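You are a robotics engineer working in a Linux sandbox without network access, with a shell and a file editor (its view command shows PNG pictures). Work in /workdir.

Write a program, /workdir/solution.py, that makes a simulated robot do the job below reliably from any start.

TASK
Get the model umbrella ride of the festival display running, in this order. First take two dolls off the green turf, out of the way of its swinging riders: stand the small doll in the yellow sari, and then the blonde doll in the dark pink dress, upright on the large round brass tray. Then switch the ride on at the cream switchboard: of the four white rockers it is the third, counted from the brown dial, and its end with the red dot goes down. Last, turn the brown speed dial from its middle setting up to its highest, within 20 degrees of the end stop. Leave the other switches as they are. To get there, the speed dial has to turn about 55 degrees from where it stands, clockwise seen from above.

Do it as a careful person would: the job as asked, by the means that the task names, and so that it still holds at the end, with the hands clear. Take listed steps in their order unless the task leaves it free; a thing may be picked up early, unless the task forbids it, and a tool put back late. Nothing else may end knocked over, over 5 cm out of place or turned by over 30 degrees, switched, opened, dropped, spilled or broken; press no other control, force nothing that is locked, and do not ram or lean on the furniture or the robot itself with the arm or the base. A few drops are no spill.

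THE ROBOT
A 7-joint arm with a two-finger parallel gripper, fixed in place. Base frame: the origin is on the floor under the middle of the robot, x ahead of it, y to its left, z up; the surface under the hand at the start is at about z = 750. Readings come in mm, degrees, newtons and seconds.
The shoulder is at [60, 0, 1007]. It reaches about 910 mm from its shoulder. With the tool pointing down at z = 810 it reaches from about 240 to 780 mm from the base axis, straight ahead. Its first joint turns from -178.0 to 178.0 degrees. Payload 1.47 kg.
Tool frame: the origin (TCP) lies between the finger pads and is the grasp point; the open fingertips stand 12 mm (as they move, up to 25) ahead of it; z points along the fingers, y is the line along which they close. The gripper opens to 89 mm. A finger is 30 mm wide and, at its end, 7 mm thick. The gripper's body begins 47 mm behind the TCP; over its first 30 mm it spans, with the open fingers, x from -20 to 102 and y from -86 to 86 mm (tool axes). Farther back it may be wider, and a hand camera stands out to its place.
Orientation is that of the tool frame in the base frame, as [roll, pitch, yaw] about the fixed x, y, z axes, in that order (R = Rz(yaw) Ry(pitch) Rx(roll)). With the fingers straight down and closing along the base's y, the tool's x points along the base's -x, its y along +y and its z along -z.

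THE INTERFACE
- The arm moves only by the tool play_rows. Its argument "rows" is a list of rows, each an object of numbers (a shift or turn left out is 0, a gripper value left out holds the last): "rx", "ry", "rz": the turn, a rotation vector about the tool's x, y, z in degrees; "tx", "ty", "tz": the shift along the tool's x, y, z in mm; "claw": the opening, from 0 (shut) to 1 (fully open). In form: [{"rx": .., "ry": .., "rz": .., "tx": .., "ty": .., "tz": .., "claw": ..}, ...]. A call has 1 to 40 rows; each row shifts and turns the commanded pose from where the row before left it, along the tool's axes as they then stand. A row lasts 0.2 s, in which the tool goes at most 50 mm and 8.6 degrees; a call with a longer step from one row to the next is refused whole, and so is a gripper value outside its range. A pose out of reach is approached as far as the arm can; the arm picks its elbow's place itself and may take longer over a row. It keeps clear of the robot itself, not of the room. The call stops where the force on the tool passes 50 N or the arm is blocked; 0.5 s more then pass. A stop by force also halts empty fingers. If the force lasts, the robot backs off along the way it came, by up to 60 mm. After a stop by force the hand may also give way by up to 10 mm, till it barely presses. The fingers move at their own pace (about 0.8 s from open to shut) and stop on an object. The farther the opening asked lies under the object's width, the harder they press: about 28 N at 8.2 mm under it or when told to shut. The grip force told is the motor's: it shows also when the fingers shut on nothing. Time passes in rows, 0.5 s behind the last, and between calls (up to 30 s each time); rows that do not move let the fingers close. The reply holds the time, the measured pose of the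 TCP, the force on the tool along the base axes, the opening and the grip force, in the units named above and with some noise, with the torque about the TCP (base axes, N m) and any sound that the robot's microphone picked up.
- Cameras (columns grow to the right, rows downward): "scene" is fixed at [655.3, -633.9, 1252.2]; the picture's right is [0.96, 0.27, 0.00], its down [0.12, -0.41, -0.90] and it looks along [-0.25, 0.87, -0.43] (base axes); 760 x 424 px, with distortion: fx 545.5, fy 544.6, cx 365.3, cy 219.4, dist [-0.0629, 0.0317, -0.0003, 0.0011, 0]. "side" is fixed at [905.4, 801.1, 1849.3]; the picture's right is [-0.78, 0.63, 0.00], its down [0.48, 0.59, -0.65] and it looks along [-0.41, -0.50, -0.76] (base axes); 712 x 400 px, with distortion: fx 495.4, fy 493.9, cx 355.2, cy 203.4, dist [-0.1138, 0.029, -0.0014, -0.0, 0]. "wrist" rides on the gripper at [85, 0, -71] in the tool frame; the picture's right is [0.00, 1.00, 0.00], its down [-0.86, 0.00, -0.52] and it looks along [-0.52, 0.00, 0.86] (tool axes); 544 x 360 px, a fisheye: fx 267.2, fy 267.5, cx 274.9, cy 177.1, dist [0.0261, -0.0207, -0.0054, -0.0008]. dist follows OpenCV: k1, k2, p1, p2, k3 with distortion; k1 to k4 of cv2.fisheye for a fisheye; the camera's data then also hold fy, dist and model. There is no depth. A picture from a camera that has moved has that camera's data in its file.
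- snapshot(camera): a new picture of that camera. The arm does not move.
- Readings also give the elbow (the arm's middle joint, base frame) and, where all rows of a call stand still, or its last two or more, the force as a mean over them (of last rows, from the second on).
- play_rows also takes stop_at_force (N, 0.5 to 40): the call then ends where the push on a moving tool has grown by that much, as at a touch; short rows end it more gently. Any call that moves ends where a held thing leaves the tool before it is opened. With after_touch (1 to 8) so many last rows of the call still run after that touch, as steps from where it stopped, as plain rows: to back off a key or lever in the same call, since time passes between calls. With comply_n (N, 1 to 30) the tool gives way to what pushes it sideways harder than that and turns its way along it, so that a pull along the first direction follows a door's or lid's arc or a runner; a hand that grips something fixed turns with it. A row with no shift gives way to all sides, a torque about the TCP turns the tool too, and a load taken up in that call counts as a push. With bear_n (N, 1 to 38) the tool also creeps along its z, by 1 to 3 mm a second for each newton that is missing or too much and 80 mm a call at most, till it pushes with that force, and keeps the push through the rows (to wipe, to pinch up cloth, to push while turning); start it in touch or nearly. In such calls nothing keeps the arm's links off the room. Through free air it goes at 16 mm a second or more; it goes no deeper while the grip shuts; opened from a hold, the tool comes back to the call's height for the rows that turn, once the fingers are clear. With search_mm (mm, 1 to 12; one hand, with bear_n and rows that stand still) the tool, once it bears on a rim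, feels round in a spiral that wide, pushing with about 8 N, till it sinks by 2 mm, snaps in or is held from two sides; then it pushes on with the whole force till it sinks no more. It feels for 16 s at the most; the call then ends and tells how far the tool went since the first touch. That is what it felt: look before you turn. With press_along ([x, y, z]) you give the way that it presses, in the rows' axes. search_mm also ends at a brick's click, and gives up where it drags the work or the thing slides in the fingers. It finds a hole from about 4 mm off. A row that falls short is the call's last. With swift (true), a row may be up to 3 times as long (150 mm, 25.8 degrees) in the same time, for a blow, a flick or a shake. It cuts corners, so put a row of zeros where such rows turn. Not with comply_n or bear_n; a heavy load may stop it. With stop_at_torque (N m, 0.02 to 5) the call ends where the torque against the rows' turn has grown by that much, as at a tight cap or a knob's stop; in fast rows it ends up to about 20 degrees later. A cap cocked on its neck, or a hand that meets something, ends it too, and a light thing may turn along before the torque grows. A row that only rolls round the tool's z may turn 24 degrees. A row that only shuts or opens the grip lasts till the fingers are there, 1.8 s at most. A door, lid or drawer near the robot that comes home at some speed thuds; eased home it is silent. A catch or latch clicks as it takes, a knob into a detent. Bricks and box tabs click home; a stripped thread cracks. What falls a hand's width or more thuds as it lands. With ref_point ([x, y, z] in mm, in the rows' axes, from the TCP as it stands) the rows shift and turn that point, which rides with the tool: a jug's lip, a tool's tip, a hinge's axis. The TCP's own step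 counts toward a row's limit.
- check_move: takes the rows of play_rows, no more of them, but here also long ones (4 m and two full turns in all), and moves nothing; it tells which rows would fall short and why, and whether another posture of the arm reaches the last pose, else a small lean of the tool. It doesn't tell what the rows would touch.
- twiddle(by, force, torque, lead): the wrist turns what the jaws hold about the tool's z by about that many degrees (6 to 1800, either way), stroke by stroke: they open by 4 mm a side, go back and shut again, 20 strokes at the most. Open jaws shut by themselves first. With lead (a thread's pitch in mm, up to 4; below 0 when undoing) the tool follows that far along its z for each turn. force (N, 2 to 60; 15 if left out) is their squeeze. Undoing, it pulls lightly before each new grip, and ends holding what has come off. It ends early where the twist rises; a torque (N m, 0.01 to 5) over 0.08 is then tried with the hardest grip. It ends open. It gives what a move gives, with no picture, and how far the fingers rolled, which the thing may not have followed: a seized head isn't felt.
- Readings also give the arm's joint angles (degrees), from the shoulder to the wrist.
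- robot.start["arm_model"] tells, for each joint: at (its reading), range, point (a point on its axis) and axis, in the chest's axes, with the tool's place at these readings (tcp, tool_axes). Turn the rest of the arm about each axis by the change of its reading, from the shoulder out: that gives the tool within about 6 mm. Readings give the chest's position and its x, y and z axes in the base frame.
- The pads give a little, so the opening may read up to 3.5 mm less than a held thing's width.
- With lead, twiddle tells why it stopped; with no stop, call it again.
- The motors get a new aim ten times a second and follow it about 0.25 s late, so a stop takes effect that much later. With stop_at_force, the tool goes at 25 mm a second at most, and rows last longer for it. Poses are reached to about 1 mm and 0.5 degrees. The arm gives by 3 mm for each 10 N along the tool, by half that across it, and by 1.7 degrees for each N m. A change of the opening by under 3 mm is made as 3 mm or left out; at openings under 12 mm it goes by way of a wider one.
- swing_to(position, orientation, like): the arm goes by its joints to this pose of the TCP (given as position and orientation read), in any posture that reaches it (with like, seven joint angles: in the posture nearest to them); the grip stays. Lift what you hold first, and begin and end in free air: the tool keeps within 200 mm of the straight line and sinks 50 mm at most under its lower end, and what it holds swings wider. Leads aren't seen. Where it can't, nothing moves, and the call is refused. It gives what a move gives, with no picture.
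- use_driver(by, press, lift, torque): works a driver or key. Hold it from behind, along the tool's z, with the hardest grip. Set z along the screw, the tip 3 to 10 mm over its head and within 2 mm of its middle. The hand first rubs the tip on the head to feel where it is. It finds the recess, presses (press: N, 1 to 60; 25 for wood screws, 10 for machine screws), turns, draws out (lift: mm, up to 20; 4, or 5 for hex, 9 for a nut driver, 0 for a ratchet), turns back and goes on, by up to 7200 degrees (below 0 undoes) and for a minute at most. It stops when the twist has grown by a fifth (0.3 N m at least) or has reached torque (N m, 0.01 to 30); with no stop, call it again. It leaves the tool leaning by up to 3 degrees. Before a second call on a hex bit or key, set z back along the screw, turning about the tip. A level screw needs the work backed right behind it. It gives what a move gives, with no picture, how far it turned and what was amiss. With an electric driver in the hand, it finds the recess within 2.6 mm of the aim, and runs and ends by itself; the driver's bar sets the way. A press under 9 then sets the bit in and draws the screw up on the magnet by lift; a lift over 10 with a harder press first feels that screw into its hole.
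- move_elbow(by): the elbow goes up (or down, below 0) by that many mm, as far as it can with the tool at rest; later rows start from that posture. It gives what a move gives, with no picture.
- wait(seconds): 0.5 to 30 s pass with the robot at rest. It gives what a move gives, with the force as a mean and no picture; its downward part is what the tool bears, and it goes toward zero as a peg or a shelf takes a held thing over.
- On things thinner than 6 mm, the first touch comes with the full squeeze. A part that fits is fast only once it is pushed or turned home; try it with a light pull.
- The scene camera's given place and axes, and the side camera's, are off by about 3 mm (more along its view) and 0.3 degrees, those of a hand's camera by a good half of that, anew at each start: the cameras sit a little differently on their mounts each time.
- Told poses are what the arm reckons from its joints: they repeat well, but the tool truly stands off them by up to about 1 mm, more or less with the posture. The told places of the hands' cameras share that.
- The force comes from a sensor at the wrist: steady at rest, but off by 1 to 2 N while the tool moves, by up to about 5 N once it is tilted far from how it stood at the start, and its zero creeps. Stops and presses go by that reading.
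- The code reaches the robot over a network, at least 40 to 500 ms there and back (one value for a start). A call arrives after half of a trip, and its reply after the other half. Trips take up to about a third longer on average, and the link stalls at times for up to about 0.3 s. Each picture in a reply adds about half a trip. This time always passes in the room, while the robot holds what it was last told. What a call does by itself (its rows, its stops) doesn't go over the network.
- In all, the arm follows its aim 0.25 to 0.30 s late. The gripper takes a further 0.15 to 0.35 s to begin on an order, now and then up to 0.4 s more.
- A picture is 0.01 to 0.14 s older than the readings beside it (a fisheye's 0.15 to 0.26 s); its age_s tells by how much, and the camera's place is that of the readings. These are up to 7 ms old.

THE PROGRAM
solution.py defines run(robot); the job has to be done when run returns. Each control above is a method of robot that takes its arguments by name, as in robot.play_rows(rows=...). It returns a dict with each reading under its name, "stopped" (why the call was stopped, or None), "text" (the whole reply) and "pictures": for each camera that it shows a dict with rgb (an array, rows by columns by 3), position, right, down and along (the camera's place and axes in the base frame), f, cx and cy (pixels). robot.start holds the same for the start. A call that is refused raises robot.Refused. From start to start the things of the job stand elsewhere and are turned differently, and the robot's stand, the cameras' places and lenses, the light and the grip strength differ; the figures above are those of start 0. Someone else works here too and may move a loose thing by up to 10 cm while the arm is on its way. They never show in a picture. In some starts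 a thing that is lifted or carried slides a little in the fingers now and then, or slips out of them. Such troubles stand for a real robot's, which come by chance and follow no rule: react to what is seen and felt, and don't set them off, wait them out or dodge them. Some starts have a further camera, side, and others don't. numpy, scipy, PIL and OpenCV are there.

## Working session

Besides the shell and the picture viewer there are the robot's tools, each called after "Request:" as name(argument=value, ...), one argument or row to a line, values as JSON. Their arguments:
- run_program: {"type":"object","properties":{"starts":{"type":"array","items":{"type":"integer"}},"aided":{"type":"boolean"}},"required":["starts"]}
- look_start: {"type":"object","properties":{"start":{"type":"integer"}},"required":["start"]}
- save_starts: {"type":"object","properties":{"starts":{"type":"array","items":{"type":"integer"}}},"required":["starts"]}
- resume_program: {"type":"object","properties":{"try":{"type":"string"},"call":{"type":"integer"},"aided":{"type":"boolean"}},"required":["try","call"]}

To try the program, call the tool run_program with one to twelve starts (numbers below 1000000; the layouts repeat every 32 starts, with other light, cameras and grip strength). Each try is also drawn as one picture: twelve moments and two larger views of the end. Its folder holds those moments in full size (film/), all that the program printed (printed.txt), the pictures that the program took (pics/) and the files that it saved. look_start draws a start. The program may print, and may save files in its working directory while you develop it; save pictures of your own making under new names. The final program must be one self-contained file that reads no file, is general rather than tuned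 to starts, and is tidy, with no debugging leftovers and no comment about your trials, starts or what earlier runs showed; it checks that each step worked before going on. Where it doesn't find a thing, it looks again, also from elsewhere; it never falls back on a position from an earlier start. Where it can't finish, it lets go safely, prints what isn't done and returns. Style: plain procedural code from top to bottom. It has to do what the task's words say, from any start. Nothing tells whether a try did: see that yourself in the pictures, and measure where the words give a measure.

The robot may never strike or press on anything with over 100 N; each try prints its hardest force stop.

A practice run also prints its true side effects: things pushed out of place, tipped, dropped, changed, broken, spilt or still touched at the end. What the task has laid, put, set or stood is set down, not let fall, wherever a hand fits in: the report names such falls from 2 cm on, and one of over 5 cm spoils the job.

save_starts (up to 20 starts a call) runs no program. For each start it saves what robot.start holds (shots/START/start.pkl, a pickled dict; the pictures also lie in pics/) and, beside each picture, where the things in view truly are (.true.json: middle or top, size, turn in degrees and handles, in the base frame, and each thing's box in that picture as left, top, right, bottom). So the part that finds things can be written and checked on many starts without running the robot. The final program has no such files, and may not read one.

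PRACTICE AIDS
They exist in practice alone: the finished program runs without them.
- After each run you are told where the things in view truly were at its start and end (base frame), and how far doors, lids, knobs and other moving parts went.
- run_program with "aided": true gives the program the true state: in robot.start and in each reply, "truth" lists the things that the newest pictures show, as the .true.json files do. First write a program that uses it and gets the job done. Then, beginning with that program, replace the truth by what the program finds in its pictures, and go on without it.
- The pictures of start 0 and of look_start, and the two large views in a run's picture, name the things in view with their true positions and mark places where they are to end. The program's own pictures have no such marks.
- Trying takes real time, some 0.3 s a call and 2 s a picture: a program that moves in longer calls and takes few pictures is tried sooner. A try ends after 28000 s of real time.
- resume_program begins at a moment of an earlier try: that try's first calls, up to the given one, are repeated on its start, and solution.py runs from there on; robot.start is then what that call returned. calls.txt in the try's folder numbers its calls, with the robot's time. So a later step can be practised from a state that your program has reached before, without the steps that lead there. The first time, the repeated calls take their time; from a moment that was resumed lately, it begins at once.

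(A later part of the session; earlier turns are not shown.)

```bash
cd /workdir; cat dev/src/c_see.py
```

```text
# ---------------------------------------------------------------- pictures

def lens_radius(picture, angle):
    k, square = picture["dist"], angle * angle
    return angle * (1 + square * (k[0] + square * (k[1] + square * (k[2] + square * k[3]))))


def project(view, points):
    """Picture columns and rows of points."""
    x, y, z = np.moveaxis((points - view.eye).astype(np.float32) @ view.frame, -1, 0)
    across = np.hypot(x, y) + 1e-6
    scale = lens_radius(view.lens, np.minimum(np.arctan2(across, z), 1.5)) / across
    return (view.lens["cx"] + view.lens["f"] * scale * x,
            view.lens["cy"] + view.lens["fy"] * scale * y)


def pixel_index(view, points):
    """Flat index of the pixel that shows each point; a border pixel if none does."""
    u, v = project(view, points)
    height, width = view.valid.shape
    return np.clip(v + 0.5, 0, height - 1).astype(int) * width \
        + np.clip(u + 0.5, 0, width - 1).astype(int)


def sample(view, image, points):
    """The image's values at a 2-D array of points, and whether the view shows them."""
    u, v = project(view, points)
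    values = cv2.remap(image, u.astype(np.float32), v.astype(np.float32), cv2.INTER_LINEAR)
    return values, view.valid.ravel()[pixel_index(view, points)]


def make_view(ctx, picture):
    """A wrist picture with its rays, masking the hand, what it grips and the lens's rim."""
    frame = np.array([picture["right"], picture["down"], picture["along"]], np.float32).T
    view = SimpleNamespace(lens=picture, eye=np.array(picture["position"], float), frame=frame)
    rows, columns = np.indices(picture["rgb"].shape[:2], np.float32)
    x, y = (columns - picture["cx"]) / picture["f"], (rows - picture["cy"]) / picture["fy"]
    radius, angles = np.hypot(x, y) + 1e-6, np.linspace(0.0, 1.4, 100)
    angle = np.interp(radius, lens_radius(picture, angles), angles).astype(np.float32)
    view.rays = np.dstack([x / radius * np.sin(angle), y / radius * np.sin(angle),
                           np.cos(angle)]) @ frame.T
    valid = np.zeros(radius.shape, np.uint8)
    valid[1:-22, 1:-1] = radius[1:-22, 1:-1] < 1.04
    half, tip = ctx.opening / 2, fingertip(ctx.opening)
    finger = [(half - 2, tip), (half + 9, tip), (half - 2, tip - 45), (half + 20, tip - 45)]
    link = [(half, tip - 43), (half + 22, tip - 43), (0, -62), (0.6 * half + 62, -66)]
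    for side in (-1, 1):
        for outline in (finger, link):
            corners = np.array([(x, side * y, z) for x in (-16, 16) for y, z in outline])
            pixels = np.column_stack(project(view, ctx.place + corners @ ctx.axes.T))
            cv2.fillConvexPoly(valid, cv2.convexHull(pixels.round().astype(np.int32)), 0)
    view.valid = valid > 0
    if ctx.held:
        view.valid &= ~covered(view, [(*ctx.place, half + 14.0)])
    view.colour = colour_features(picture["rgb"], ctx.gains)
    return view


def colour_features(rgb, gains):
    """The picture in the three measures that COLOURS uses."""
    smooth = cv2.GaussianBlur(rgb.astype(np.float32), (0, 0), 0.8)
    r, g, b = np.moveaxis(np.minimum(smooth * np.float32(gains), 255.0), -1, 0)
    total = r + g + b + 30.0
    return np.dstack([(r - g) / total, (g - b) / total, np.log(total)])


def balance_white(ctx, views):
    """Take the camera's colour cast out, going by the turf."""
    pixels = np.vstack([cv2.blur(view.lens["rgb"], (5, 5))[view.valid] for view in views])
    r, g, b = pixels.T.astype(float)
    turf = (g > 1.15 * r) & (b > 1.1 * r) & (b < 1.25 * g) & (g > 25)
    if turf.sum() > 5000:
        median = np.median(pixels[turf], 0)
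        gains = np.array([0.72, 1.0, 1.02]) / median
        ctx.gains = gains / gains.min()
        for view in views:
            view.colour = colour_features(view.lens["rgb"], ctx.gains)


def likeness(colour, name):
    """Density of these colours under the named colour's (heavy-tailed) distribution."""
    mean, spread = np.float32(COLOURS[name])
    return (1 + (((colour - mean) / spread) ** 2).sum(-1) / 8) ** -5.5 / spread.prod()


def level_points(xs, ys, z):
    return np.dstack([*np.meshgrid(xs, ys, indexing="ij"), np.full((len(xs), len(ys)), z)])


def top_view(views, images, points):
    """Mean of the views' images on a level grid of points, and how many views show each."""
    total, count = 0.0, 0.0
    for view, image in zip(views, images):
        values, shown = sample(view, image.astype(np.float32), points)
        total, count = total + values * shown, count + shown
    return total / np.maximum(count, 1), count


def ring_mean(values, count, inner, outer):
    """Mean of the values seen in a ring (radii in cells) round each cell, and the share seen."""
    span = np.arange(-int(outer), int(outer) + 1)
    radius = np.hypot(span, span[:, None])
    ring = ((radius >= inner) & (radius <= outer)).astype(float)
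    seen = np.minimum(count, 1.0)
    total, share = (cv2.filter2D(image, -1, ring / ring.sum(), borderType=cv2.BORDER_CONSTANT)
                    for image in (values * seen, seen))
    return total / np.maximum(share, 0.05), share


def peak(points, score):
    best = np.unravel_index(np.argmax(score), score.shape)
    return points[best], score[best]


# ---------------------------------------------------------------- turf and tray

def cell_of(points):
    return (np.clip((points[..., 0] - GRID_X[0]) / CELL + 0.5, 0, len(GRID_X) - 1).astype(int),
            np.clip((points[..., 1] - GRID_Y[0]) / CELL + 0.5, 0, len(GRID_Y) - 1).astype(int))


def in_reach(ctx, points):
    return np.linalg.norm(points[..., :2] - ctx.shoulder[:2], axis=-1) < REACH


def map_turf(views):
    """The grid cells that the turf covers."""
    green = [likeness(v.colour, "turf") > 3 * likeness(v.colour, "any") for v in views]
    share, _ = top_view(views, green, level_points(GRID_X, GRID_Y, TURF_Z))
    labels, _ = ndimage.label(ndimage.binary_opening(share > 0.5, np.ones((2, 2))))
    patches = ((labels > 0) & (np.bincount(labels.ravel())[labels] >= 25)).astype(np.uint8)
    if not patches.any():
        raise Trouble("the turf is not to be seen")
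    return cv2.fillConvexPoly(patches, cv2.convexHull(cv2.findNonZero(patches)), 1) > 0


def find_tray(views, known=None):
    """Middle of the tray: a yellow rim of the right size with nothing yellow round it.

    A known middle is kept unless the views speak against it.
    """
    step = 3.0
    points = level_points(np.arange(50.0, 900.0, step), np.arange(-800.0, 900.0, step), TRAY_RIM_Z)
    yellow = [np.clip((view.colour[..., 1] - 0.05) / 0.06, 0, 1) for view in views]
    share, count = top_view(views, yellow, points)
    inside, seen = ring_mean(share, count, (TRAY_RADIUS - 14) / step, TRAY_RADIUS / step)
    outside, _ = ring_mean(share, count, (TRAY_RADIUS + 2) / step, (TRAY_RADIUS + 16) / step)
    contrast = (inside - outside) * np.minimum(seen / 0.28, 1)
    needed = 0.4
    if known is not None:
        away = np.linalg.norm(points[..., :2] - known[:2], axis=-1)
        needed = max(needed, 2.0 * contrast[away < 6.0].max())
        contrast = contrast * (away < 160.0)
    middle, best = peak(points, contrast)
    return np.array([*middle[:2], TRAY_Z]) if best > needed else known


def off_middle(ctx, points):
    """Level distance of points from the tray's middle."""
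    return np.linalg.norm(points[..., :2] - ctx.tray[:2], axis=-1)


def over_tray(ctx, points, margin=0.0):
    return off_middle(ctx, points) < TRAY_RADIUS + margin


def ground_height(ctx, points):
    return np.where(over_tray(ctx, points), TRAY_Z,
                    np.where(ctx.turf[cell_of(points)], TURF_Z, TABLE_Z))


def ground_hits(view):
    """Where each pixel's ray meets the table."""
    length = (TURF_Z - view.eye[2]) / np.minimum(view.rays[..., 2], -0.01)
    return view.eye + view.rays * length[..., None]


def ground_likeness(ctx, view):
    """Density of each pixel's colour if it shows the bare turf, table or tray."""
    hits = ground_hits(view)
    inland = ndimage.binary_erosion(ctx.turf, iterations=2, border_value=1)[cell_of(hits)]
    bare = np.maximum(likeness(view.colour, "marble"), likeness(view.colour, "glare"))
    bare = likeness(view.colour, "turf") + bare * ~inland
    return bare + likeness(view.colour, "brass") * over_tray(ctx, hits, 15.0)


# ---------------------------------------------------------------- ball models

def make_skin(balls, spacing):
    """Points spread over the outside of a heap of balls."""
    centres, radii = np.array([b[:3] for b in balls], float), np.array([b[3] for b in balls], float)
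    parts = []
    for k, (centre, radius) in enumerate(zip(centres, radii)):
        count = max(int(4 * np.pi * (radius / spacing) ** 2), 8)
        z, turn = (2 * np.arange(count) + 1) / count - 1, np.arange(count) * 2.39996
        normals = np.column_stack([np.sqrt(1 - z * z) * np.cos(turn),
                                   np.sqrt(1 - z * z) * np.sin(turn), z])
        parts.append(np.column_stack([centre + radius * normals, normals,
                                      np.full((count, 2), [4 * np.pi * radius ** 2 / count, k])]))
    rows = np.vstack(parts).astype(np.float32)
    tangents = ((centres - rows[:, None, :3]) ** 2).sum(-1) - radii ** 2
    outside = tangents.min(1) > -0.1
    rows, names = rows[outside], sorted({b[4] for b in balls})
    return SimpleNamespace(
        points=rows[:, :3], normals=rows[:, 3:6], areas=rows[:, 6], names=names,
        colours=np.array([names.index(balls[int(k)][4]) for k in rows[:, 7]]),
        to_centres=(centres - rows[:, None, :3]).transpose(0, 2, 1).astype(np.float32),
        tangents=np.sqrt(np.maximum(tangents[outside], 0.0)).astype(np.float32))


def colour_odds(ctx, view, names):
    """For each named colour and pixel: log odds that it shows that colour, not the scene."""
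    other = likeness(view.colour, "any")
    ground = ground_likeness(ctx, view)
    sunlit = np.minimum(likeness(view.colour, "glare") + likeness(view.colour, "brass"), ground)
    odds = [np.log((0.8 * likeness(view.colour, name) + 0.2 * other + 0.5 * sunlit * (name in PALE))
                   / (0.4 * other + 0.6 * ground)) for name in names]
    return (np.clip(odds, -2.5, 2.5) * view.valid).reshape(len(names), -1).astype(np.float32)


def match(evidence, skin, places, turns):
    """For each pose of a skin: the odds summed over the pixels it covers, and their number."""
    total, pixels = np.zeros(len(places)), np.zeros(len(places))
    for first in range(0, len(places), 1000):
        part = slice(first, first + 1000)
        points = np.einsum("pij,mj->mpi", turns[part], skin.points, optimize=True) + places[part]
        for view, odds in evidence:
            eyes = np.einsum("pji,pj->pi", turns[part], view.eye - places[part])
            sight = eyes.astype(np.float32) - skin.points[:, None]
            distance = np.linalg.norm(sight, axis=-1)
            sight /= distance[..., None]
            hidden = (sight @ skin.to_centres > skin.tangents[:, None]).any(-1)
            index = pixel_index(view, points)
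            size = (sight @ skin.normals[..., None])[..., 0] * skin.areas[:, None] \
                * (view.lens["f"] / distance) ** 2 * (view.valid.ravel()[index] & ~hidden)
            total[part] += (size * odds[skin.colours[:, None], index]).sum(0)
            pixels[part] += size.sum(0)
    return total, pixels


def fitness(total, pixels):
    """Mean odds over a model's pixels, marked down where these are few."""
    return total / (pixels + 300.0)


def resting(ctx, skin, middles, turns):
    """Foot points of models with their hub over these middles, as far off the ground as these."""
    places = middles - turns @ HUB
    places[:, 2] = ground_height(ctx, middles) + np.maximum(middles[:, 2] - TURF_Z, 0.0)
    tipped = turns[:, 2, 2] < 0.999
    places[tipped, 2] -= (turns[tipped, 2] @ skin.points.T).min(1)
    return places


def climb(ctx, evidence, skin, middles, turns, free, steps):
    """Improve poses by shifting and turning them (upright only, unless free) in finer steps."""
    moves = np.eye(6) if free else np.eye(6)[[0, 1, 5]]
    moves = np.vstack([np.zeros(6), moves, -moves])
    for step in steps:
        spun = Rotation.from_rotvec(moves[:, 3:] * 2.0 * step, degrees=True).as_matrix()
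        for _ in range(8):
            new_middles = (middles[:, None] + step * moves[:, :3]).reshape(-1, 3)
            new_turns = (turns[:, None] @ spun).reshape(-1, 3, 3)
            total, pixels = match(evidence, skin, resting(ctx, skin, new_middles, new_turns),
                                  new_turns)
            choice = total.reshape(len(middles), -1).argmax(1)
            best = choice + len(moves) * np.arange(len(middles))
            middles, turns = new_middles[best], new_turns[best]
            if not choice.any():
                break
    return middles, turns, total[best], pixels[best]


def leaders(middles, scores, count, apart):
    """Indices of the best poses, no more than three of them at one spot."""
    chosen = []
    for k in np.argsort(-scores)[:2000]:
        if (np.linalg.norm(middles[chosen] - middles[k], axis=-1) < apart).sum() < 3:
            chosen.append(k)
        if len(chosen) == count:
            break
    return chosen


def standing_turns():
    return np.array([about(UP, a) for a in range(0, 360, 60)])


def lying_turns():
    return np.array([about(UP, a) @ about([0, 1, 0], 95.0) @ about(UP, b)
                     for a in range(0, 360, 24) for b in range(0, 360, 90)])


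def likely_spots(evidence, spots, heights, count):
    """The spots above which the views show most of the wanted colours."""
    probes = spots[:, None] + np.array(heights, float)[:, None] * UP
    index = [pixel_index(view, probes) for view, _ in evidence]
    total = sum(odds.max(0)[i].sum(1) for (_, odds), i in zip(evidence, index))
    shown = sum(view.valid.ravel()[i].sum(1) for (view, _), i in zip(evidence, index))
    return spots[np.argsort(-total / (shown + len(heights) / 2))[:count]]


def locate(ctx, views, balls, spots, kinds, may_lean=False):
    """The pose in which a model best explains the views, starting from these spots and turns."""
    rough, fine = make_skin(balls, 14.0), make_skin(balls, 5.0)
    evidence = [(view, colour_odds(ctx, view, rough.names)) for view in views]
    lying = kinds[0][2, 2] < 0.999
    spots = likely_spots(evidence, spots, [15, 35] if lying else [ball[2] for ball in balls],
                         max(6000 // len(kinds), 250))
    middles, turns = np.repeat(spots, len(kinds), 0), np.tile(kinds, (len(spots), 1, 1))
    scores = fitness(*match(evidence, rough, resting(ctx, rough, middles, turns), turns))
    best = leaders(middles, scores, 15, 40.0)
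    middles, turns, total, pixels = climb(ctx, evidence, rough, middles[best], turns[best],
                                          lying, (8.0, 4.0))
    spot = middles[np.argmax(fitness(total, pixels))]
    near = np.flatnonzero(np.linalg.norm(middles - spot, axis=1) < 40.0)
    turns = (turns[near[np.argsort(-total[near])[:2]], None]
             @ np.array([about(UP, a) for a in (0, 90, 180, 270)])).reshape(-1, 3, 3)
    middles = np.tile(spot, (len(turns), 1))
    for steps in ((6.0, 3.0), (1.5, 0.7)):
        middles, turns, total, pixels = climb(ctx, evidence, fine, middles, turns, lying, steps)
        best = [np.argmax(total)]
        middles, turns, total, pixels = middles[best], turns[best], total[best], pixels[best]
    if may_lean:
        leant = climb(ctx, evidence, fine, middles, turns, True, (6.0, 3.0, 1.5))
        if leant[2][0] > 1.1 * total[0]:
            middles, turns, total, pixels = leant
    return SimpleNamespace(place=resting(ctx, fine, middles, turns)[0], turn=turns[0],
                           total=total[0], fitness=fitness(total, pixels)[0])


def spots_near(ctx, middle, radius):
    """Ground points within reach round a middle."""
    points = level_points(np.arange(150.0, 1050.0, 14.0), np.arange(-850.0, 950.0, 14.0), TURF_Z)
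    close = np.linalg.norm(points[..., :2] - middle[:2], axis=-1) < radius
    return points[close & in_reach(ctx, points)]


def find_ride(ctx, views):
    """The ride's foot: where its white canopy explains the most pixels, or None."""
    skin, spots = make_skin(CANOPY_BALLS, 14.0), spots_near(ctx, ctx.shoulder, REACH)
    evidence = [(view, colour_odds(ctx, view, skin.names)) for view in views]
    total, _ = match(evidence, skin, spots, np.tile(np.eye(3), (len(spots), 1, 1)))
    spots = spots_near(ctx, spots[np.argmax(total)], 20.0)
    ride = locate(ctx, views, CANOPY_BALLS, spots, standing_turns())
    return ride.place if ride.fitness > 0.8 else None


# ---------------------------------------------------------------- the blonde doll's head

def head_outline(view, centres, shape, scale):
    """Points round the outline of a head at each centre, drawn larger or smaller by scale."""
    way = np.linalg.solve(shape, (view.eye - centres).T).T
    distance = np.linalg.norm(way, axis=1, keepdims=True)
    way /= distance
    side = np.cross(way, np.linalg.solve(shape, view.frame[:, 0]))
    side /= np.linalg.norm(side, axis=1, keepdims=True)
    angles = np.radians(np.arange(0.0, 360.0, 5.0))[:, None, None]
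    rim = np.cos(angles) * side + np.sin(angles) * np.cross(way, side)
    return centres + (way / distance + scale * np.sqrt(1 - distance ** -2) * rim) @ shape.T


def find_crown(view, centre):
    """The camera's ray to where the hair of the head near this centre runs out from, or None."""
    grey = np.log(view.lens["rgb"].mean(-1) + 20.0)
    strands = ndimage.gaussian_filter(grey, 0.8) - ndimage.gaussian_filter(grey, 3.0)
    down, right = np.gradient(strands)
    slope, span = right + 1j * down, np.arange(-40, 41)
    strength = np.abs(slope) ** 2 / (np.abs(slope) ** 2 + 1e-5)
    spoke = span + 1j * span[:, None]
    weight = ((np.abs(spoke) > 3) & (np.abs(spoke) < 40)) / (np.abs(spoke) + 8)
    score = sum(cv2.filter2D(strength * wave(order * np.angle(slope)), -1,
                             weight * wave(order * np.angle(1j * spoke)))
                for order in (2, 4, 6) for wave in (np.cos, np.sin))
    ray, score = peak(view.rays, score * covered(view, [(*centre, 30.0)]) / weight.sum())
    return ray if score > 0.5 else None


def find_head(view, centres, shape):
    """Index of the centre at which the head's outline lies best on edges of the picture."""
    rgb = cv2.GaussianBlur(view.lens["rgb"].astype(np.float32), (0, 0), 0.8)
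    inside, outside = (sample(view, rgb, head_outline(view, centres, shape, scale))[0]
                       for scale in (0.97, 1.03))
    edge = np.linalg.norm(inside - outside, axis=-1)
    return np.argmax((edge / (edge + 40.0)).mean(0))


# ---------------------------------------------------------------- switchboard

def brownness(view):
    return (view.colour[..., 0] > 0.075) & (view.colour[..., 2] < 6.25)


def paleness(view):
    return (np.abs(view.colour[..., :2] - 0.015).max(-1) < 0.05) & (view.colour[..., 2] > 6.1)


def find_dial(ctx, views, xs, ys):
    """Middle of the dial's top: a brown disc on a pale face, somewhere on this grid."""
    step = xs[1] - xs[0]
    points = level_points(xs, ys, DIAL_TOP_Z - 6.0)
    brown, count = top_view(views, [brownness(view) for view in views], points)
    pale, _ = top_view(views, [paleness(view) for view in views], points)
    disc, seen = ring_mean(brown, count, 0.0, DIAL_RADIUS / step)
    ring, around = ring_mean(pale, count, (DIAL_RADIUS + 2) / step, (DIAL_RADIUS + 15) / step)
    middle, score = peak(points, disc * ring * (seen > 0.95) * (around > 0.5)
                         * ctx.turf[cell_of(points)])
    return np.array([*middle[:2], DIAL_TOP_Z]) if score > 0.35 else None


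def board_points(dial, direction, along, across, z):
    """Points at these distances from the dial, along the row of rockers and to its left."""
    return np.array([*dial[:2], z]) + along[:, None, None] * heading(direction) \
        + across[None, :, None] * heading(direction + 90.0)


def find_row(views, dial):
    """Azimuth from the dial in which the pale board runs on."""
    pale = [paleness(view) for view in views]
    across = np.array([-80.0, -70.0, -40.0, -20.0, 20.0, 40.0, 70.0, 80.0])
    directions = np.arange(-180.0, 180.0, 2.0)
    points = np.vstack([board_points(dial, d, np.arange(40.0, 231.0, 10.0), across, BOARD_Z)
                        for d in directions])
    share = top_view(views, pale, points)[0].reshape(len(directions), -1, len(across)).mean(1)
    return directions[np.argmax(share @ np.where(np.abs(across) < 50.0, 1.0, -0.5))]


def find_marks(view, dial, direction):
    """The four rockers' red marks, counted from the dial, or None."""
    points = board_points(dial, direction, np.arange(30.0, 250.0, 0.5),
                          np.arange(-35.0, 35.0, 0.5), MARK_Z)
    rgb, shown = sample(view, view.lens["rgb"].astype(np.float32), points)
    red = cv2.GaussianBlur(rgb @ np.float32([1.0, -1.6, 0.6]), (0, 0), sigmaX=2.0, sigmaY=4.0)
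    around = np.max([np.roll(red, shift, axis) for axis, far in ((0, 18), (1, 10))
                     for shift in (-far, far)], 0)
    dash = (red - around) * ndimage.binary_erosion(shown, iterations=20)
    tops = np.argwhere(dash == ndimage.maximum_filter(dash, size=(50, 140)))
    tops = tops[np.argsort(-dash[tuple(tops.T)])[:4]]
    tops = tops[np.argsort(tops[:, 0])]
    marks = points[tuple(tops.T)]
    if len(marks) < 4 or dash[tuple(tops.T)].min() < 2.5:
        return None
    pitches, sides = np.diff(marks @ heading(direction)), marks @ heading(direction + 90.0)
    return marks if np.ptp(pitches) < 6.0 and np.ptp(sides) < 14.0 else None


def read_pointer(view, dial):
    """Azimuth of the white line on the dial's top, or None."""
    angles = np.arange(-180.0, 180.0, 1.0)
    spokes = np.arange(4.0, 15.0)[:, None, None] * np.array([heading(a) for a in angles])
    light, shown = sample(view, view.colour[..., 2].copy(), dial + spokes)
    light = ndimage.gaussian_filter1d(light.mean(0), 4.0, mode="wrap")
    if not shown.all() or light.max() - np.median(light) < 0.15:
        return None
    return angles[np.argmax(light)]


# ---------------------------------------------------------------- obstacles

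def covered(view, balls):
    """The pixels that look at any of the balls (x, y, z, radius)."""
    mask = np.zeros(view.valid.shape, bool)
    for *centre, radius in balls:
        way = centre - view.eye
        mask |= view.rays @ way > np.sqrt(max(way @ way - radius ** 2, 0.0))
    return mask


def bare_pixels(ctx, view):
    """The pixels that surely show the bare turf, table or tray."""
    edge = ndimage.morphological_gradient(ctx.turf.astype(np.uint8), size=5) > 0
    bare = ground_likeness(ctx, view) > 0.5 * likeness(view.colour, "any")
    bare |= ndimage.binary_closing(bare, np.ones((7, 7))) & edge[cell_of(ground_hits(view))]
    bare = ndimage.binary_opening(bare & view.valid, np.ones((5, 5)))
    return ndimage.binary_erosion(bare, iterations=2)


def voxel_pixels(view, voxels):
    """Flat index of the pixel that shows each of the voxels that are set."""
    return pixel_index(view, np.argwhere(voxels) * CELL + GRID_CORNER)


def carve(ctx, voxels, view):
    """Clear the voxels that the view shows to be empty: those in front of bare ground."""
    voxels[voxels.copy()] = ~bare_pixels(ctx, view).ravel()[voxel_pixels(view, voxels)]


def map_solids(ctx, views, known):
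    """The voxels filled by what stands about, apart from the tray and the known balls.

    What is not seen to be empty counts as an obstacle if it reaches down to the
    ground, or if it is green like a leaf.
    """
    near_turf = ndimage.distance_transform_edt(~ctx.turf, sampling=CELL) < 265.0
    left = np.repeat(near_turf[..., None], len(GRID_Z), 2)
    for view in views:
        carve(ctx, left, view)
    filled, leafy = np.zeros((2, *left.shape), int)
    for view in views:
        other = ndimage.binary_erosion(view.valid, iterations=5) \
            & ~covered(view, known + [0, 0, 0, 12]) & ~over_tray(ctx, ground_hits(view), 15.0)
        leaf = other & (view.colour[..., 0] < -0.03) & (view.colour[..., 1] > 0.06)
        index = voxel_pixels(view, left)
        filled[left] += other.ravel()[index]
        leafy[left] += leaf.ravel()[index]
    ground = level_points(GRID_X, GRID_Y, 0.0)[:, :, None, :2]
    apart = (np.linalg.norm(ground - known[:, :2], axis=-1) > known[:, 3] + 5.0).all(-1)
    standing = np.logical_and.accumulate(left, axis=2) & (filled >= 2) & apart[..., None]
    return standing | ((leafy >= 2) & (2 * leafy >= filled))
```

```bash
cd /workdir; cat dev/src/d_plan.py
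```

```text
# ---------------------------------------------------------------- planning

def hand_balls(opening):
    """Balls (x, y, z, radius) in the tool frame that cover the hand and wrist."""
    half, tip = opening / 2, fingertip(opening)
    balls = [(90, 0, -78, 25), (60, 0, -110, 14), (-45, 0, -107, 28), (0, 0, -160, 45),
             (0, 0, -205, 50), (0, 0, -247, 50)]
    for side in (-1, 1):
        balls += [(x, side * (half + 5), z, 9) for x in (-8, 8) for z in (tip - 7, tip - 25)]
        balls += [(0, side * (half + 10), -35, 16), (0, side * (0.6 * half + 43), -68, 17),
                  (0, side * 22, -78, 36), (0, side * 15, -115, 40)]
    return np.array(balls, float)


def placed_balls(balls, place, turn):
    """A model's balls (x, y, z, radius) in this pose."""
    return np.array([[*(place + turn @ ball[:3]), ball[3]] for ball in balls])


def doll_balls(dolls):
    """The balls of those dolls whose place is known."""
    heaps = [placed_balls(doll.balls, doll.pose.place, doll.pose.turn)
             for doll in dolls if doll.pose]
    return np.vstack(heaps + [np.zeros((0, 4))])


def map_room(ctx, ride_radius):
    """Work out each voxel's distance from the nearest thing that stands about."""
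    ground = level_points(GRID_X, GRID_Y, 0.0)
    from_ride = np.linalg.norm(ground[..., :2] - ctx.ride[:2], axis=-1)
    along, across = ((ground - ctx.dial) @ heading(ctx.row + a) for a in (0.0, 90.0))
    seen = ndimage.grey_opening((ctx.solids * GRID_Z).max(2), size=(2, 2))
    heights = np.max([seen, 1045.0 * (from_ride < ride_radius), 1095.0 * (from_ride < 55.0),
                      815.0 * ((np.abs(along - 100.0) < 150.0) & (np.abs(across) < 60.0))], 0)
    ctx.room = ndimage.distance_transform_edt(GRID_Z > heights[..., None], sampling=CELL) - CELL / 2


def clearance(ctx, dolls, centres, radii):
    """Gap between each ball and the obstacles, among which these dolls count."""
    index = (centres.reshape(-1, 3) - GRID_CORNER) / CELL
    gap = ndimage.map_coordinates(ctx.room, index.T, order=1, mode="nearest")
    gap = gap.reshape(centres.shape[:-1]) + np.maximum(centres[..., 2] - GRID_Z[-1], 0)
    for *centre, radius in doll_balls(dolls):
        gap = np.minimum(gap, np.linalg.norm(centres - centre, axis=-1) - radius)
    return gap - radii


def hand_clearance(ctx, dolls, places, axes, opening, load=None):
    """Least gap of the hand and its load (balls in the tool frame) in each pose."""
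    hand = hand_balls(opening)
    balls = hand if load is None else np.vstack([hand, load])
    centres = places[..., None, :] + balls[:, :3] @ np.swapaxes(axes, -1, -2)
    over_rim = over_tray(ctx, centres, 12.0) & ~over_tray(ctx, centres, -28.0)
    floor = np.where(over_rim, TRAY_RIM_Z, TURF_Z)
    above_floor = (centres[..., 2] - balls[:, 3] - floor)[..., :len(hand)].min(-1)
    return np.minimum(np.minimum(clearance(ctx, dolls, centres, balls[:, 3]),
                                 column_clearance(ctx, centres, balls[:, 3])).min(-1),
                      3.0 * above_floor)


def column_clearance(ctx, centres, radii):
    """Gap between each ball and the robot's own column."""
    beside = np.linalg.norm(centres[..., :2] - ctx.shoulder[:2], axis=-1) - 75.0
    return np.maximum(beside, centres[..., 2] - ctx.shoulder[2] - 60.0) - radii


def arm_clearance(ctx, dolls, postures):
    """Least gap of the arm, from above the elbow to the wrist, in each posture."""
    points, hinges = forward(ctx, postures.reshape(-1, 7))[:2]
    arm = np.stack([points[:, joint] + along * hinges[:, 4] + aside * hinges[:, hinge]
                    for joint, along, hinge, aside in ARM_BALLS], 1)
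    gap = np.min([clearance(ctx, dolls, arm, ARM_RADIUS), column_clearance(ctx, arm, ARM_RADIUS),
                  arm[..., 2] - ARM_RADIUS - TRAY_RIM_Z], (0, 2))
    return gap.reshape(postures.shape[:-1])


def crowding(gap):
    """Cost of a gap: nothing when wide, steep when narrow."""
    return (np.maximum(45.0 - gap, 0) / 12.0) ** 2 + 2.0 * np.maximum(8.0 - gap, 0)


def strain(ctx, postures):
    """Cost of joints near their ends and of a stretched, folded or swung-out elbow."""
    low, high = np.array(ctx.robot.start["arm_model"]["range"]).T
    to_end, elbow = np.minimum(postures - low, high - postures).min(-1), postures[..., 3]
    swung = np.abs(np.sin(np.radians(postures[..., 1:3])).prod(-1))
    excess = [(22.0 - to_end) / 8.0, (60.0 - elbow) / 12.0, (elbow - 136.0) / 7.0,
              (swung - 0.5) / 0.2]
    return (np.maximum(excess, 0.0) ** 2).sum(0)


def rank_poses(ctx, dolls, places, axes, opening, load=None, back=0.0):
    """Cost of being in each pose, and back from it along the fingers; inf if it is not possible."""
    postures, short = easy_postures(ctx, places, axes)
    gap = np.minimum(hand_clearance(ctx, dolls, places, axes, opening, load),
                     arm_clearance(ctx, dolls, postures))
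    cost = strain(ctx, postures)
    if back:
        places = places - back * axes[:, :, 2]
        behind, missed = inverse(ctx, postures, places, axes, 8)
        gap = np.min([gap, hand_clearance(ctx, dolls, places, axes, opening),
                      arm_clearance(ctx, dolls, behind)], 0)
        cost, short = np.maximum(cost, strain(ctx, behind)), np.maximum(short, missed)
    cost = cost + crowding(gap) + np.abs(postures - ctx.joints).max(1) / 150.0
    return np.where((short < 1.0) & (gap > 0.0), cost, np.inf)


def rank_routes(ctx, dolls, routes, load=None):
    """Cost of each route (a list of poses) from the present pose; inf if it is not clear."""
    start = [(ctx.place, ctx.axes)]
    paths = [start + interpolate(start + route, 25.0, 5.0) for route in routes]
    paths = [path + path[-1:] * (max(map(len, paths)) - len(path)) for path in paths]
    places, axes = (np.array([[pose[k] for pose in path] for path in paths]) for k in (0, 1))
    postures, short = trace(ctx, places, axes)
    gaps = np.minimum(hand_clearance(ctx, dolls, places, axes, ctx.opening, load),
                      arm_clearance(ctx, dolls, postures))
    steps = np.abs(np.diff(postures, axis=1)).max(-1)
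    cost = crowding(gaps.min(1)) + 0.05 * (crowding(gaps[:, 1:]) * (steps > 0.05)).sum(1) \
        + strain(ctx, postures[:, 1:]).max(1) + steps.sum(1) / 100.0 \
        + (steps.max(1) / 15.0) ** 2 + np.minimum(short, 20.0)
    clear = gaps.min(1) >= np.minimum(4.0, np.minimum(gaps[:, 0], gaps[:, -1]) - 4.0)
    return np.where(clear, cost, np.inf)


def best_route(ctx, routes, costs):
    """The cheapest route that the robot says it can follow, or None."""
    return next((routes[k] for k in cheapest(costs, 12) if can_move(ctx, routes[k])), None)


def crossings(start, goal):
    """Ways across from start to goal, straight or round a bend: the three poses of each."""
    (p0, r0), (p1, r1) = start, goal
    across = np.cross(UP, p1 - p0)
    across /= max(np.linalg.norm(across), 1.0)
    turn = wrap(bearing(r1[:, 1]) - bearing(r0[:, 1]))
    ways = []
    for bend in (0.0, -60.0, 60.0, -130.0, 130.0, -210.0, 210.0):
        for swung in (turn, turn - 360.0 * np.sign(turn))[:1 + (abs(turn) > 120.0)]:
            halves = [about(UP, swung / 2) @ r0, about(UP, -swung / 2) @ r1]
            middle = Rotation.from_matrix(halves).mean().as_matrix()
            ways.append([start, ((p0 + p1) / 2 + bend * across, middle), goal])
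    return ways


def hanging(balls, axes):
    """How far balls in the tool frame reach below the TCP, for each set of tool axes."""
    return (balls[:, 3] - axes[:, 2] @ balls[:, :3].T).max(1)


def low_route(ctx, dolls, way, load):
    """The way with a load, raised only where something has to be passed over, and its cost."""
    path = [way[0]] + interpolate(way, 30.0, 10.0)
    places, axes = np.array([p for p, _ in path]), np.array([r for _, r in path])
    places[:, 2] = TURF_Z + CARRY_LIFT + hanging(load, axes)
    lifts = np.arange(0.0, 241.0, 20.0)
    raised = places[:, None] + lifts[:, None] * UP
    gaps = hand_clearance(ctx, dolls, raised, axes[:, None], ctx.opening, load)
    stretch = np.linalg.norm(raised - WRIST * axes[:, None, :, 2] - ctx.shoulder, axis=-1)
    costs = crowding(gaps) + lifts / 25.0 + 2.0 * np.maximum(stretch - ARM_LENGTH, 0.0)
    climbs = (np.abs(lifts - lifts[:, None]) / 40.0) ** 2
    for k in range(len(path) - 2, -1, -1):
        costs[k] += (costs[k + 1] + climbs).min(1)
    levels = [np.argmin(costs[0])]
    for row in costs[1:]:
        levels.append(np.argmin(row + climbs[levels[-1]]))
    route = [(raised[k, level], axes[k]) for k, level in enumerate(levels)]
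    return route + [way[-1]], lifts[levels].max() / 40.0 + lifts[levels].sum() / 400.0


def route_to(ctx, dolls, goal):
    """A clear route for the empty hand: straight, or up, across and down."""
    start = (ctx.place, ctx.axes)
    routes = [[goal]]
    for z in (1000.0, 1090.0, TRAVEL_Z):
        ends = [(np.array([*place[:2], max(z, place[2])]), axes) for place, axes in (start, goal)]
        routes += [way + [goal] for way in crossings(*ends)]
    return best_route(ctx, routes, rank_routes(ctx, dolls, routes))


def high_pose(ctx, azimuth, radius=430.0, tilt=38.0, turn=0.0):
    """A pose well above everything, with the camera looking down."""
    place = ctx.shoulder + radius * heading(azimuth)
    place[2] = TRAVEL_Z + (radius - 430.0) / 10.0
    return place, tool_axes(azimuth + turn, tilt)


def pose_above(ctx, place, axes):
    """The high pose on the way to or from this pose, with the hand turned much the same."""
    azimuth = bearing(place - ctx.shoulder)
    turn = wrap(bearing(axes[:, 1]) + 90.0 - azimuth)
    return high_pose(ctx, azimuth, turn=np.clip(turn, -80.0, 80.0))


def withdraw(ctx):
    """Take the empty hand up above everything, edging out bit by bit where it has to."""
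    shifts = 60.0 * combinations([-1, 0, 1], [-1, 0, 1], [0.2, 1]).T
    for _ in range(6):
        if ctx.place[2] > TRAVEL_Z - 25.0:
            return
        goal = pose_above(ctx, ctx.place, ctx.axes)
        outer = high_pose(ctx, bearing(ctx.place - ctx.shoulder), 560.0, 70.0)
        route = route_to(ctx, ctx.dolls, goal) or route_to(ctx, ctx.dolls, outer)
        if route is None:
            routes = [[(ctx.place + shift, ctx.axes)] for shift in shifts]
            left = np.linalg.norm(ctx.place + shifts - goal[0], axis=1)
            route = best_route(ctx, routes, rank_routes(ctx, ctx.dolls, routes) + left / 8.0)
        if route is None:
            break
        move(ctx, route)
    swing(ctx, *goal)


def travel(ctx, goals):
    """Bring the empty hand to the first of the poses that it can get to, and tell which.

    A long way, a wide turn, or a way that fails, goes by a fresh posture high up.
    """
    for k, (place, axes) in enumerate(goals):
        near = np.linalg.norm((place - ctx.place)[:2]) < 300.0 and axes[:, 1] @ ctx.axes[:, 1] > 0.0
        route = route_to(ctx, ctx.dolls, (place, axes)) if near else None
        if route is None:
            withdraw(ctx)
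            swing(ctx, *pose_above(ctx, place, axes))
            route = route_to(ctx, ctx.dolls, (place, axes))
        if route:
            go(ctx, route)
            return k
    return None


def cheapest(costs, count):
    """Indices of the lowest costs that are finite."""
    return [k for k in np.argsort(costs)[:count] if np.isfinite(costs[k])]


def viewpoints(ctx, target, distance, elevation, earlier):
    """Poses from which the camera sees the target, the best first and unlike the earlier views."""
    side, higher, farther, turn, tilt = combinations(
        range(0, 360, 20), [-12, 0, 12], [1.0, 1.3], range(-75, 76, 15), [15, 30, 45, 60])
    slope = np.radians(elevation + higher)
    level = np.array([heading(a) for a in side])
    outward = level * np.cos(slope)[:, None] + np.outer(np.sin(slope), UP)
    eyes = target + distance * farther[:, None] * outward
    axes = np.array([tool_axes(*a) for a in zip(bearing((eyes - ctx.shoulder).T) + turn, tilt)])
    right, down, ahead = (-outward[:, None] @ axes @ ctx.camera_axes)[:, 0].T
    sideways, upward = np.degrees(np.arctan2([right, -down], ahead))
    cost = (sideways / 30.0) ** 2 + ((upward - 8.0) / 12.0) ** 2 + (higher / 12.0) ** 2 \
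        + 6.0 * (farther - 1.0) + (turn / 75.0) ** 2
    for view in earlier:
        before = (view.eye - target) / np.linalg.norm(view.eye - target)
        cost += np.maximum(42.0 - np.degrees(np.arccos(np.minimum(outward @ before, 1.0))), 0) / 4.0
    keep = (np.abs(sideways) < 38.0) & (upward > -4.0) & (upward < 22.0)
    eyes, axes, outward, cost = eyes[keep], axes[keep], outward[keep], cost[keep]
    sight = target + outward[:, None] * np.linspace(70.0, distance, 8)[:, None]
    cost += 0.5 * crowding(clearance(ctx, [], sight, 0.0).min(1))
    places = eyes - axes @ ctx.camera
    cost += rank_poses(ctx, ctx.dolls, places, axes, FULL_OPENING)
    return [(places[k], axes[k]) for k in cheapest(cost, 4)]
```

```bash
cd /workdir; sed -n 1,330p dev/src/e_task.py
```

```text
# ---------------------------------------------------------------- looking

def look(ctx):
    rest(ctx)
    return make_view(ctx, ctx.robot.snapshot(camera="wrist")["pictures"]["wrist"])


def look_at(ctx, target, distance, elevation, earlier=()):
    """Go where the target is well seen, and take a view."""
    if travel(ctx, viewpoints(ctx, target, distance, elevation, earlier)) is None:
        withdraw(ctx)
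        swing(ctx, *high_pose(ctx, bearing(target - ctx.shoulder) + 12.0 * len(earlier)))
    return look(ctx)


def sweep(ctx, stations):
    """Views of the whole table from high up."""
    views = []
    for station in stations:
        swing(ctx, *high_pose(ctx, *station))
        views.append(look(ctx))
    return views


def others_than(ctx, doll):
    return [other for other in ctx.dolls if other is not doll]


def middle_of(pose):
    return pose.place + pose.turn @ HUB


def is_upright(pose, within=30.0):
    return pose.turn[2, 2] > np.cos(np.radians(within))


def sighting(ctx, doll, views, middle, radius, kinds=None):
    """The doll's pose within the radius of a middle, or None; standing or lying, if not told."""
    others = doll_balls(others_than(ctx, doll))
    views = [SimpleNamespace(**{**vars(view), "valid": view.valid & ~covered(view, others)})
             for view in views]
    spots = spots_near(ctx, middle, radius)
    if len(spots) == 0:
        return None
    if kinds is not None:
        pose = locate(ctx, views, doll.balls, spots, kinds)
    else:
        pose = locate(ctx, views, doll.balls, spots, standing_turns(), may_lean=True)
        fallen = locate(ctx, views, doll.balls, spots, lying_turns())
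        same = np.linalg.norm(middle_of(fallen) - middle_of(pose)) < 130.0
        better = fallen.total > 1.05 * pose.total if same else fallen.fitness > pose.fitness
        if better and not is_upright(fallen):
            pose = fallen
    return pose if pose.fitness > (0.9 if ctx.turf[cell_of(middle_of(pose))] else 0.33) else None


def survey(ctx):
    """Find everything that the job needs and map what stands in the way."""
    move(ctx, [(np.array([*ctx.place[:2], TRAVEL_Z]), ctx.axes)])
    views = []
    for stations in SWEEPS:
        views += sweep(ctx, stations)
        balance_white(ctx, views)
        ctx.turf = map_turf(views)
        ctx.tray = find_tray(views)
        ctx.dial = find_dial(ctx, views, np.arange(200.0, 1000.0, 3.0),
                             np.arange(-850.0, 950.0, 3.0))
        if ctx.tray is None or ctx.dial is None:
            missing = "the tray" if ctx.tray is None else "the dial"
            continue
        ctx.ride = find_ride(ctx, views)
        missing = "the ride" if ctx.ride is None else None
        for doll in ctx.dolls:
            doll.pose = sighting(ctx, doll, views, ctx.shoulder, REACH, standing_turns())
            missing = missing if doll.pose else doll.name
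        if not missing:
            break
    else:
        raise Trouble(f"{missing} is not to be found")
    ctx.row = find_row(views, ctx.dial)
    board = board_points(ctx.dial, ctx.row, np.arange(-15.0, 221.0, 39.0),
                         np.array([-25.0, 25.0]), BOARD_Z - 20.0)
    known = np.vstack([doll_balls(ctx.dolls), np.insert(board.reshape(-1, 3), 3, 40.0, axis=1)])
    ctx.solids = map_solids(ctx, views, known)
    map_room(ctx, RIDE_RADIUS)


def look_across(ctx, doll):
    """Look from low down between the doll and the tray, to see how high things there really are."""
    target = np.array([*(middle_of(doll.pose) + ctx.tray)[:2] / 2, TURF_Z + 130.0])
    for _ in range(2):
        ctx.low_views.append(look_at(ctx, target, 400.0, 32.0, ctx.low_views))
        carve(ctx, ctx.solids, ctx.low_views[-1])
        map_room(ctx, RIDE_RADIUS)


def follow_tray(ctx, views):
    """If the views show that the tray has been moved, note that, for the dolls on it too."""
    tray = find_tray(views, ctx.tray)
    if tray is ctx.tray:
        return False
    for doll in ctx.dolls:
        if doll.pose and over_tray(ctx, doll.pose.place):
            doll.pose.place = doll.pose.place + tray - ctx.tray
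    ctx.tray = tray
    return True


def find_again(ctx, doll):
    """Look for a doll where it was last known, from several sides, then all over the table."""
    middle, views = middle_of(doll.pose), []
    for radius in (None, 130.0, 200.0, 200.0):
        views.append(look_at(ctx, np.array([*middle[:2], TURF_Z + 70.0]), 350.0, 50.0, views))
        if radius:
            follow_tray(ctx, views)
            pose = sighting(ctx, doll, views, middle, radius)
            if pose and np.linalg.norm((middle_of(pose) - middle)[:2]) < 60.0:
                doll.pose, doll.views = pose, views
                return
            if pose:
                doll.pose, middle = pose, middle_of(pose)
    for stations in SWEEPS:
        withdraw(ctx)
        views = sweep(ctx, stations)
        pose = sighting(ctx, doll, views, ctx.shoulder, REACH)
        if pose:
            doll.pose, doll.views = pose, views
            return
    raise Trouble(f"{doll.name} is not to be found")


# ---------------------------------------------------------------- taking a doll

def righting(turn):
    """The least rotation that stands a doll upright."""
    return aligning(turn[:, 2], UP)


def plan_grasps(ctx, doll):
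    """Ways to take the doll, the best first: by its usual hold if it can be stood up from there."""
    pose, standing = doll.pose, is_upright(doll.pose)
    ways = (range(30, 71, 10), [0], [0]) if standing else (range(-30, 71, 10), [-40, 0, 40], [0, 1])
    turns, tilts, rolls, lower = combinations(range(-180, 180, 10), *ways)
    holds = np.where(lower[:, None], doll.waist, doll.hold)
    points = pose.place + holds @ pose.turn.T
    azimuths = bearing((points - ctx.shoulder).T) + turns
    axes = np.array([tool_axes(a, t) @ about(UP, r) for a, t, r in zip(azimuths, tilts, rolls)])
    fingers = hand_balls(doll.widths[0])
    fingers = fingers[fingers[:, 2] > -20.0]
    sunk = ground_height(ctx, points) + 3.0 + hanging(fingers, axes) - points[:, 2]
    places = points + np.maximum(sunk, 0.0)[:, None] * UP
    rise = (righting(pose.turn) @ axes)[:, 2]
    slant, skew = np.degrees(np.arctan2(rise[:, 0], -rise[:, 2])), np.abs(rise[:, 1])
    stands = (lower == 0) & (slant > 25.0) & (slant < 86.0) & (skew < 0.3)
    cost = rank_poses(ctx, others_than(ctx, doll), places, axes, FULL_OPENING, back=APPROACH)
    cost += (turns / 60.0) ** 2 + (rolls / 12.0) ** 2 + (skew / 0.2) ** 2 + sunk.clip(0.0) / 4.0
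    cost += np.where(stands, ((slant - 33.0) / 22.0) ** 2, 30.0 - 5.0 * lower)
    awkward = (axes[:, :, 1] @ pose.turn @ doll.awkward) ** 2 * (1 - lower)
    cost += awkward + (awkward / 2.6) ** 8
    if not standing:
        own = hand_clearance(ctx, [doll], places, axes, FULL_OPENING)
        cost += np.where((skew > 0.75) | (sunk > 22.0), np.inf, 2.0 * np.maximum(3.0 - own, 0.0))
    return [SimpleNamespace(hold=holds[k], lift=places[k] - points[k], axes=axes[k],
                            stands=stands[k]) for k in cheapest(cost, 6)]


def grasp_pose(doll, grasp, back):
    """The tool's pose for a grasp, or this far back from it."""
    point = doll.pose.place + doll.pose.turn @ grasp.hold
    return point + grasp.lift - back * grasp.axes[:, 2], grasp.axes


def approach(ctx, doll):
    """Bring the open fingers round the doll, looking on the way; the grasp, or None if it moved."""
    grasps, views = plan_grasps(ctx, doll), list(doll.views)
    chosen = travel(ctx, [grasp_pose(doll, grasp, APPROACH) for grasp in grasps])
    if chosen is None:
        raise Trouble(f"there is no way to take {doll.name}")
    for back in (APPROACH - 45.0, APPROACH - 75.0):
        views.append(look(ctx))
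        pose = sighting(ctx, doll, views, middle_of(doll.pose), 45.0, doll.pose.turn[None])
        if pose is None or np.linalg.norm(middle_of(pose) - middle_of(doll.pose)) > 15.0:
            return None
        doll.pose = pose
        go(ctx, [grasp_pose(doll, grasps[chosen], back)], step=15.0)
    for _ in range(2):
        if move(ctx, [grasp_pose(doll, grasps[chosen], 0.0)], step=5.0, stop_at_force=6.0):
            back_off(ctx)
            return None
    return grasps[chosen]


def close_on(ctx, opening):
    """Close the fingers bit by bit from this opening till they bear, then tell them to shut."""
    while opening > 0.0:
        grip(ctx, opening)
        if ctx.squeeze > 12.0:
            break
        opening -= 5.0 if ctx.squeeze > 0.6 else 7.0
    grip(ctx, 0.0)


def holding(ctx):
    return ctx.opening > 8.0 and ctx.squeeze > 1.5


def take(ctx, doll):
    """Grasp the doll and lift it a little; whether it hangs in the fingers."""
    grasp = approach(ctx, doll)
    if grasp is None:
        return False
    ctx.held = SimpleNamespace(doll=doll, stands=grasp.stands, crown=CROWN, sight=None, opening=None,
                               place=(doll.pose.place - ctx.place) @ ctx.axes,
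                               turn=ctx.axes.T @ doll.pose.turn)
    close_on(ctx, doll.widths[1] if grasp.stands else FULL_OPENING - 10.0)
    if not holding(ctx) or (grasp.stands and ctx.opening < doll.widths[0]):
        let_go(ctx)
        return False
    if is_upright(doll.pose) and not doll.soft:
        head = sight_head(ctx, look(ctx))
        if head:
            ctx.held.crown, ctx.held.sight = head.axis @ ctx.held.turn, head.sight
            ctx.held.place = head.centre - ctx.held.turn @ doll.hold
            ctx.held.opening = ctx.opening
    if grasp.stands and doll.soft and not is_upright(doll.pose):
        tip_held(ctx, (doll.pose.turn[:, 2] + np.tan(np.radians(SAG)) * UP) @ ctx.axes)
    stopped = move(ctx, [(ctx.place + CARRY_LIFT * UP, ctx.axes)], step=6.0)
    rest(ctx)
    return holding(ctx) and not stopped


def tip_held(ctx, axis):
    """Note that the held doll has turned about its hold, and now hangs along this tool vector."""
    held = ctx.held
    hold = held.place + held.turn @ held.doll.hold
    held.turn = aligning(held.turn[:, 2], axis) @ held.turn
    held.place = hold - held.turn @ held.doll.hold


def sight_head(ctx, view):
    """The held head's centre, its axis and the camera's ray to its crown (tool frame), or None.

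    Once the head has been seen in the fingers, its place across them is known, as long
    as their opening stays the same.
    """
    held = ctx.held
    centre = held.place + held.turn @ held.doll.hold
    ray = find_crown(view, ctx.place + ctx.axes @ centre)
    if ray is None:
        return None
    ray, leans = ray @ ctx.axes, np.arange(-15.0, 15.1, 1.0)
    turns = Rotation.from_rotvec(combinations(leans, leans, [0]).T, degrees=True)
    axes = turns.apply(CROWN) @ held.turn.T
    centres = ctx.camera + np.linspace(72.0, 123.0, 34)[:, None, None] * ray - axes
    play = 6.0 if held.sight is None else max(0.6, 0.6 * abs(ctx.opening - held.opening))
    fits = np.abs(centres[..., 1] - centre[1]) < play
    if not fits.any():
        return None
    centres, axes = centres[fits], axes[np.nonzero(fits)[1]]
    best = find_head(view, ctx.place + centres @ ctx.axes.T, ctx.axes @ held.turn * HEAD_RADII)
    return SimpleNamespace(centre=centres[best], axis=axes[best], sight=ray)


def follow_slide(ctx, view):
    """If the view shows that the blonde doll has slid in the fingers, note how she hangs now."""
    held = ctx.held
    head = None if held.doll.soft else sight_head(ctx, view)
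    if head is None or (held.sight is not None and np.linalg.norm(head.sight - held.sight) < 0.014):
        return False
    held.turn = aligning(held.turn @ held.crown, head.axis) @ held.turn
    held.place = head.centre - held.turn @ held.doll.hold
    held.sight, held.opening = head.sight, ctx.opening
    return True


# ---------------------------------------------------------------- carrying a doll

def held_balls(ctx):
    return placed_balls(ctx.held.doll.balls, ctx.held.place, ctx.held.turn)


def drop_poses(ctx, spots, axes, step):
    """Poses of the tool, turned all round from these axes, that rest the held doll on the spots."""
    turns, index = combinations(range(-180, 180, step), range(len(spots)))
    spots, axes = spots[index.astype(int)], np.array([about(UP, turn) @ axes for turn in turns])
    places = spots - axes @ middle_of(ctx.held)
    places[:, 2] = ground_height(ctx, spots) + hanging(held_balls(ctx), axes)
    return places, axes


def carrying_route(ctx, dolls, load, places, axes, costs):
    """A low, clear route to above the best of these poses, or None."""
    order = [k for k in leaders(axes[:, :, 1], -costs, 24, 0.1) if np.isfinite(costs[k])]
    for first in range(0, len(order), 6):
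        routes, extras = [], []
        for k in order[first:first + 6]:
            for way in crossings((ctx.place, ctx.axes), (places[k] + CARRY_LIFT * UP, axes[k])):
                way, cost = low_route(ctx, dolls, way, load)
                routes.append(way)
                extras.append(cost + costs[k])
        route = best_route(ctx, routes, rank_routes(ctx, dolls, routes, load) + extras)
        if route:
            return route
    return None


def way_out(ctx, dolls, load):
    """A short route to where the hand and its load have more room, or None."""
    *shifts, turns = combinations([-45, 0, 45], [-45, 0, 45], [0, 45], [-40, 0, 40])
    places = ctx.place + np.transpose(shifts)
    axes = np.array([about(UP, turn) @ ctx.axes for turn in turns])
    routes = [[pose] for pose in zip(places, axes)]
    left = crowding(hand_clearance(ctx, dolls, places, axes, ctx.opening, load))
    return best_route(ctx, routes, rank_routes(ctx, dolls, routes, load) + left)


def carry(ctx, places, axes, costs):
    """Carry the held doll, low, to above the best of these poses; whether it is still held."""
    doll, load = ctx.held.doll, held_balls(ctx)
    others = others_than(ctx, doll)
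    costs = costs + rank_poses(ctx, others, places, axes, FULL_OPENING, load, back=STAND_OFF)
    for _ in range(4):
        route = carrying_route(ctx, others, load, places, axes, costs)
        part = route or way_out(ctx, others, load)
        if part is None:
            break
        if move(ctx, part, step=15.0, turn=5.0) or not holding(ctx):
            return False
```

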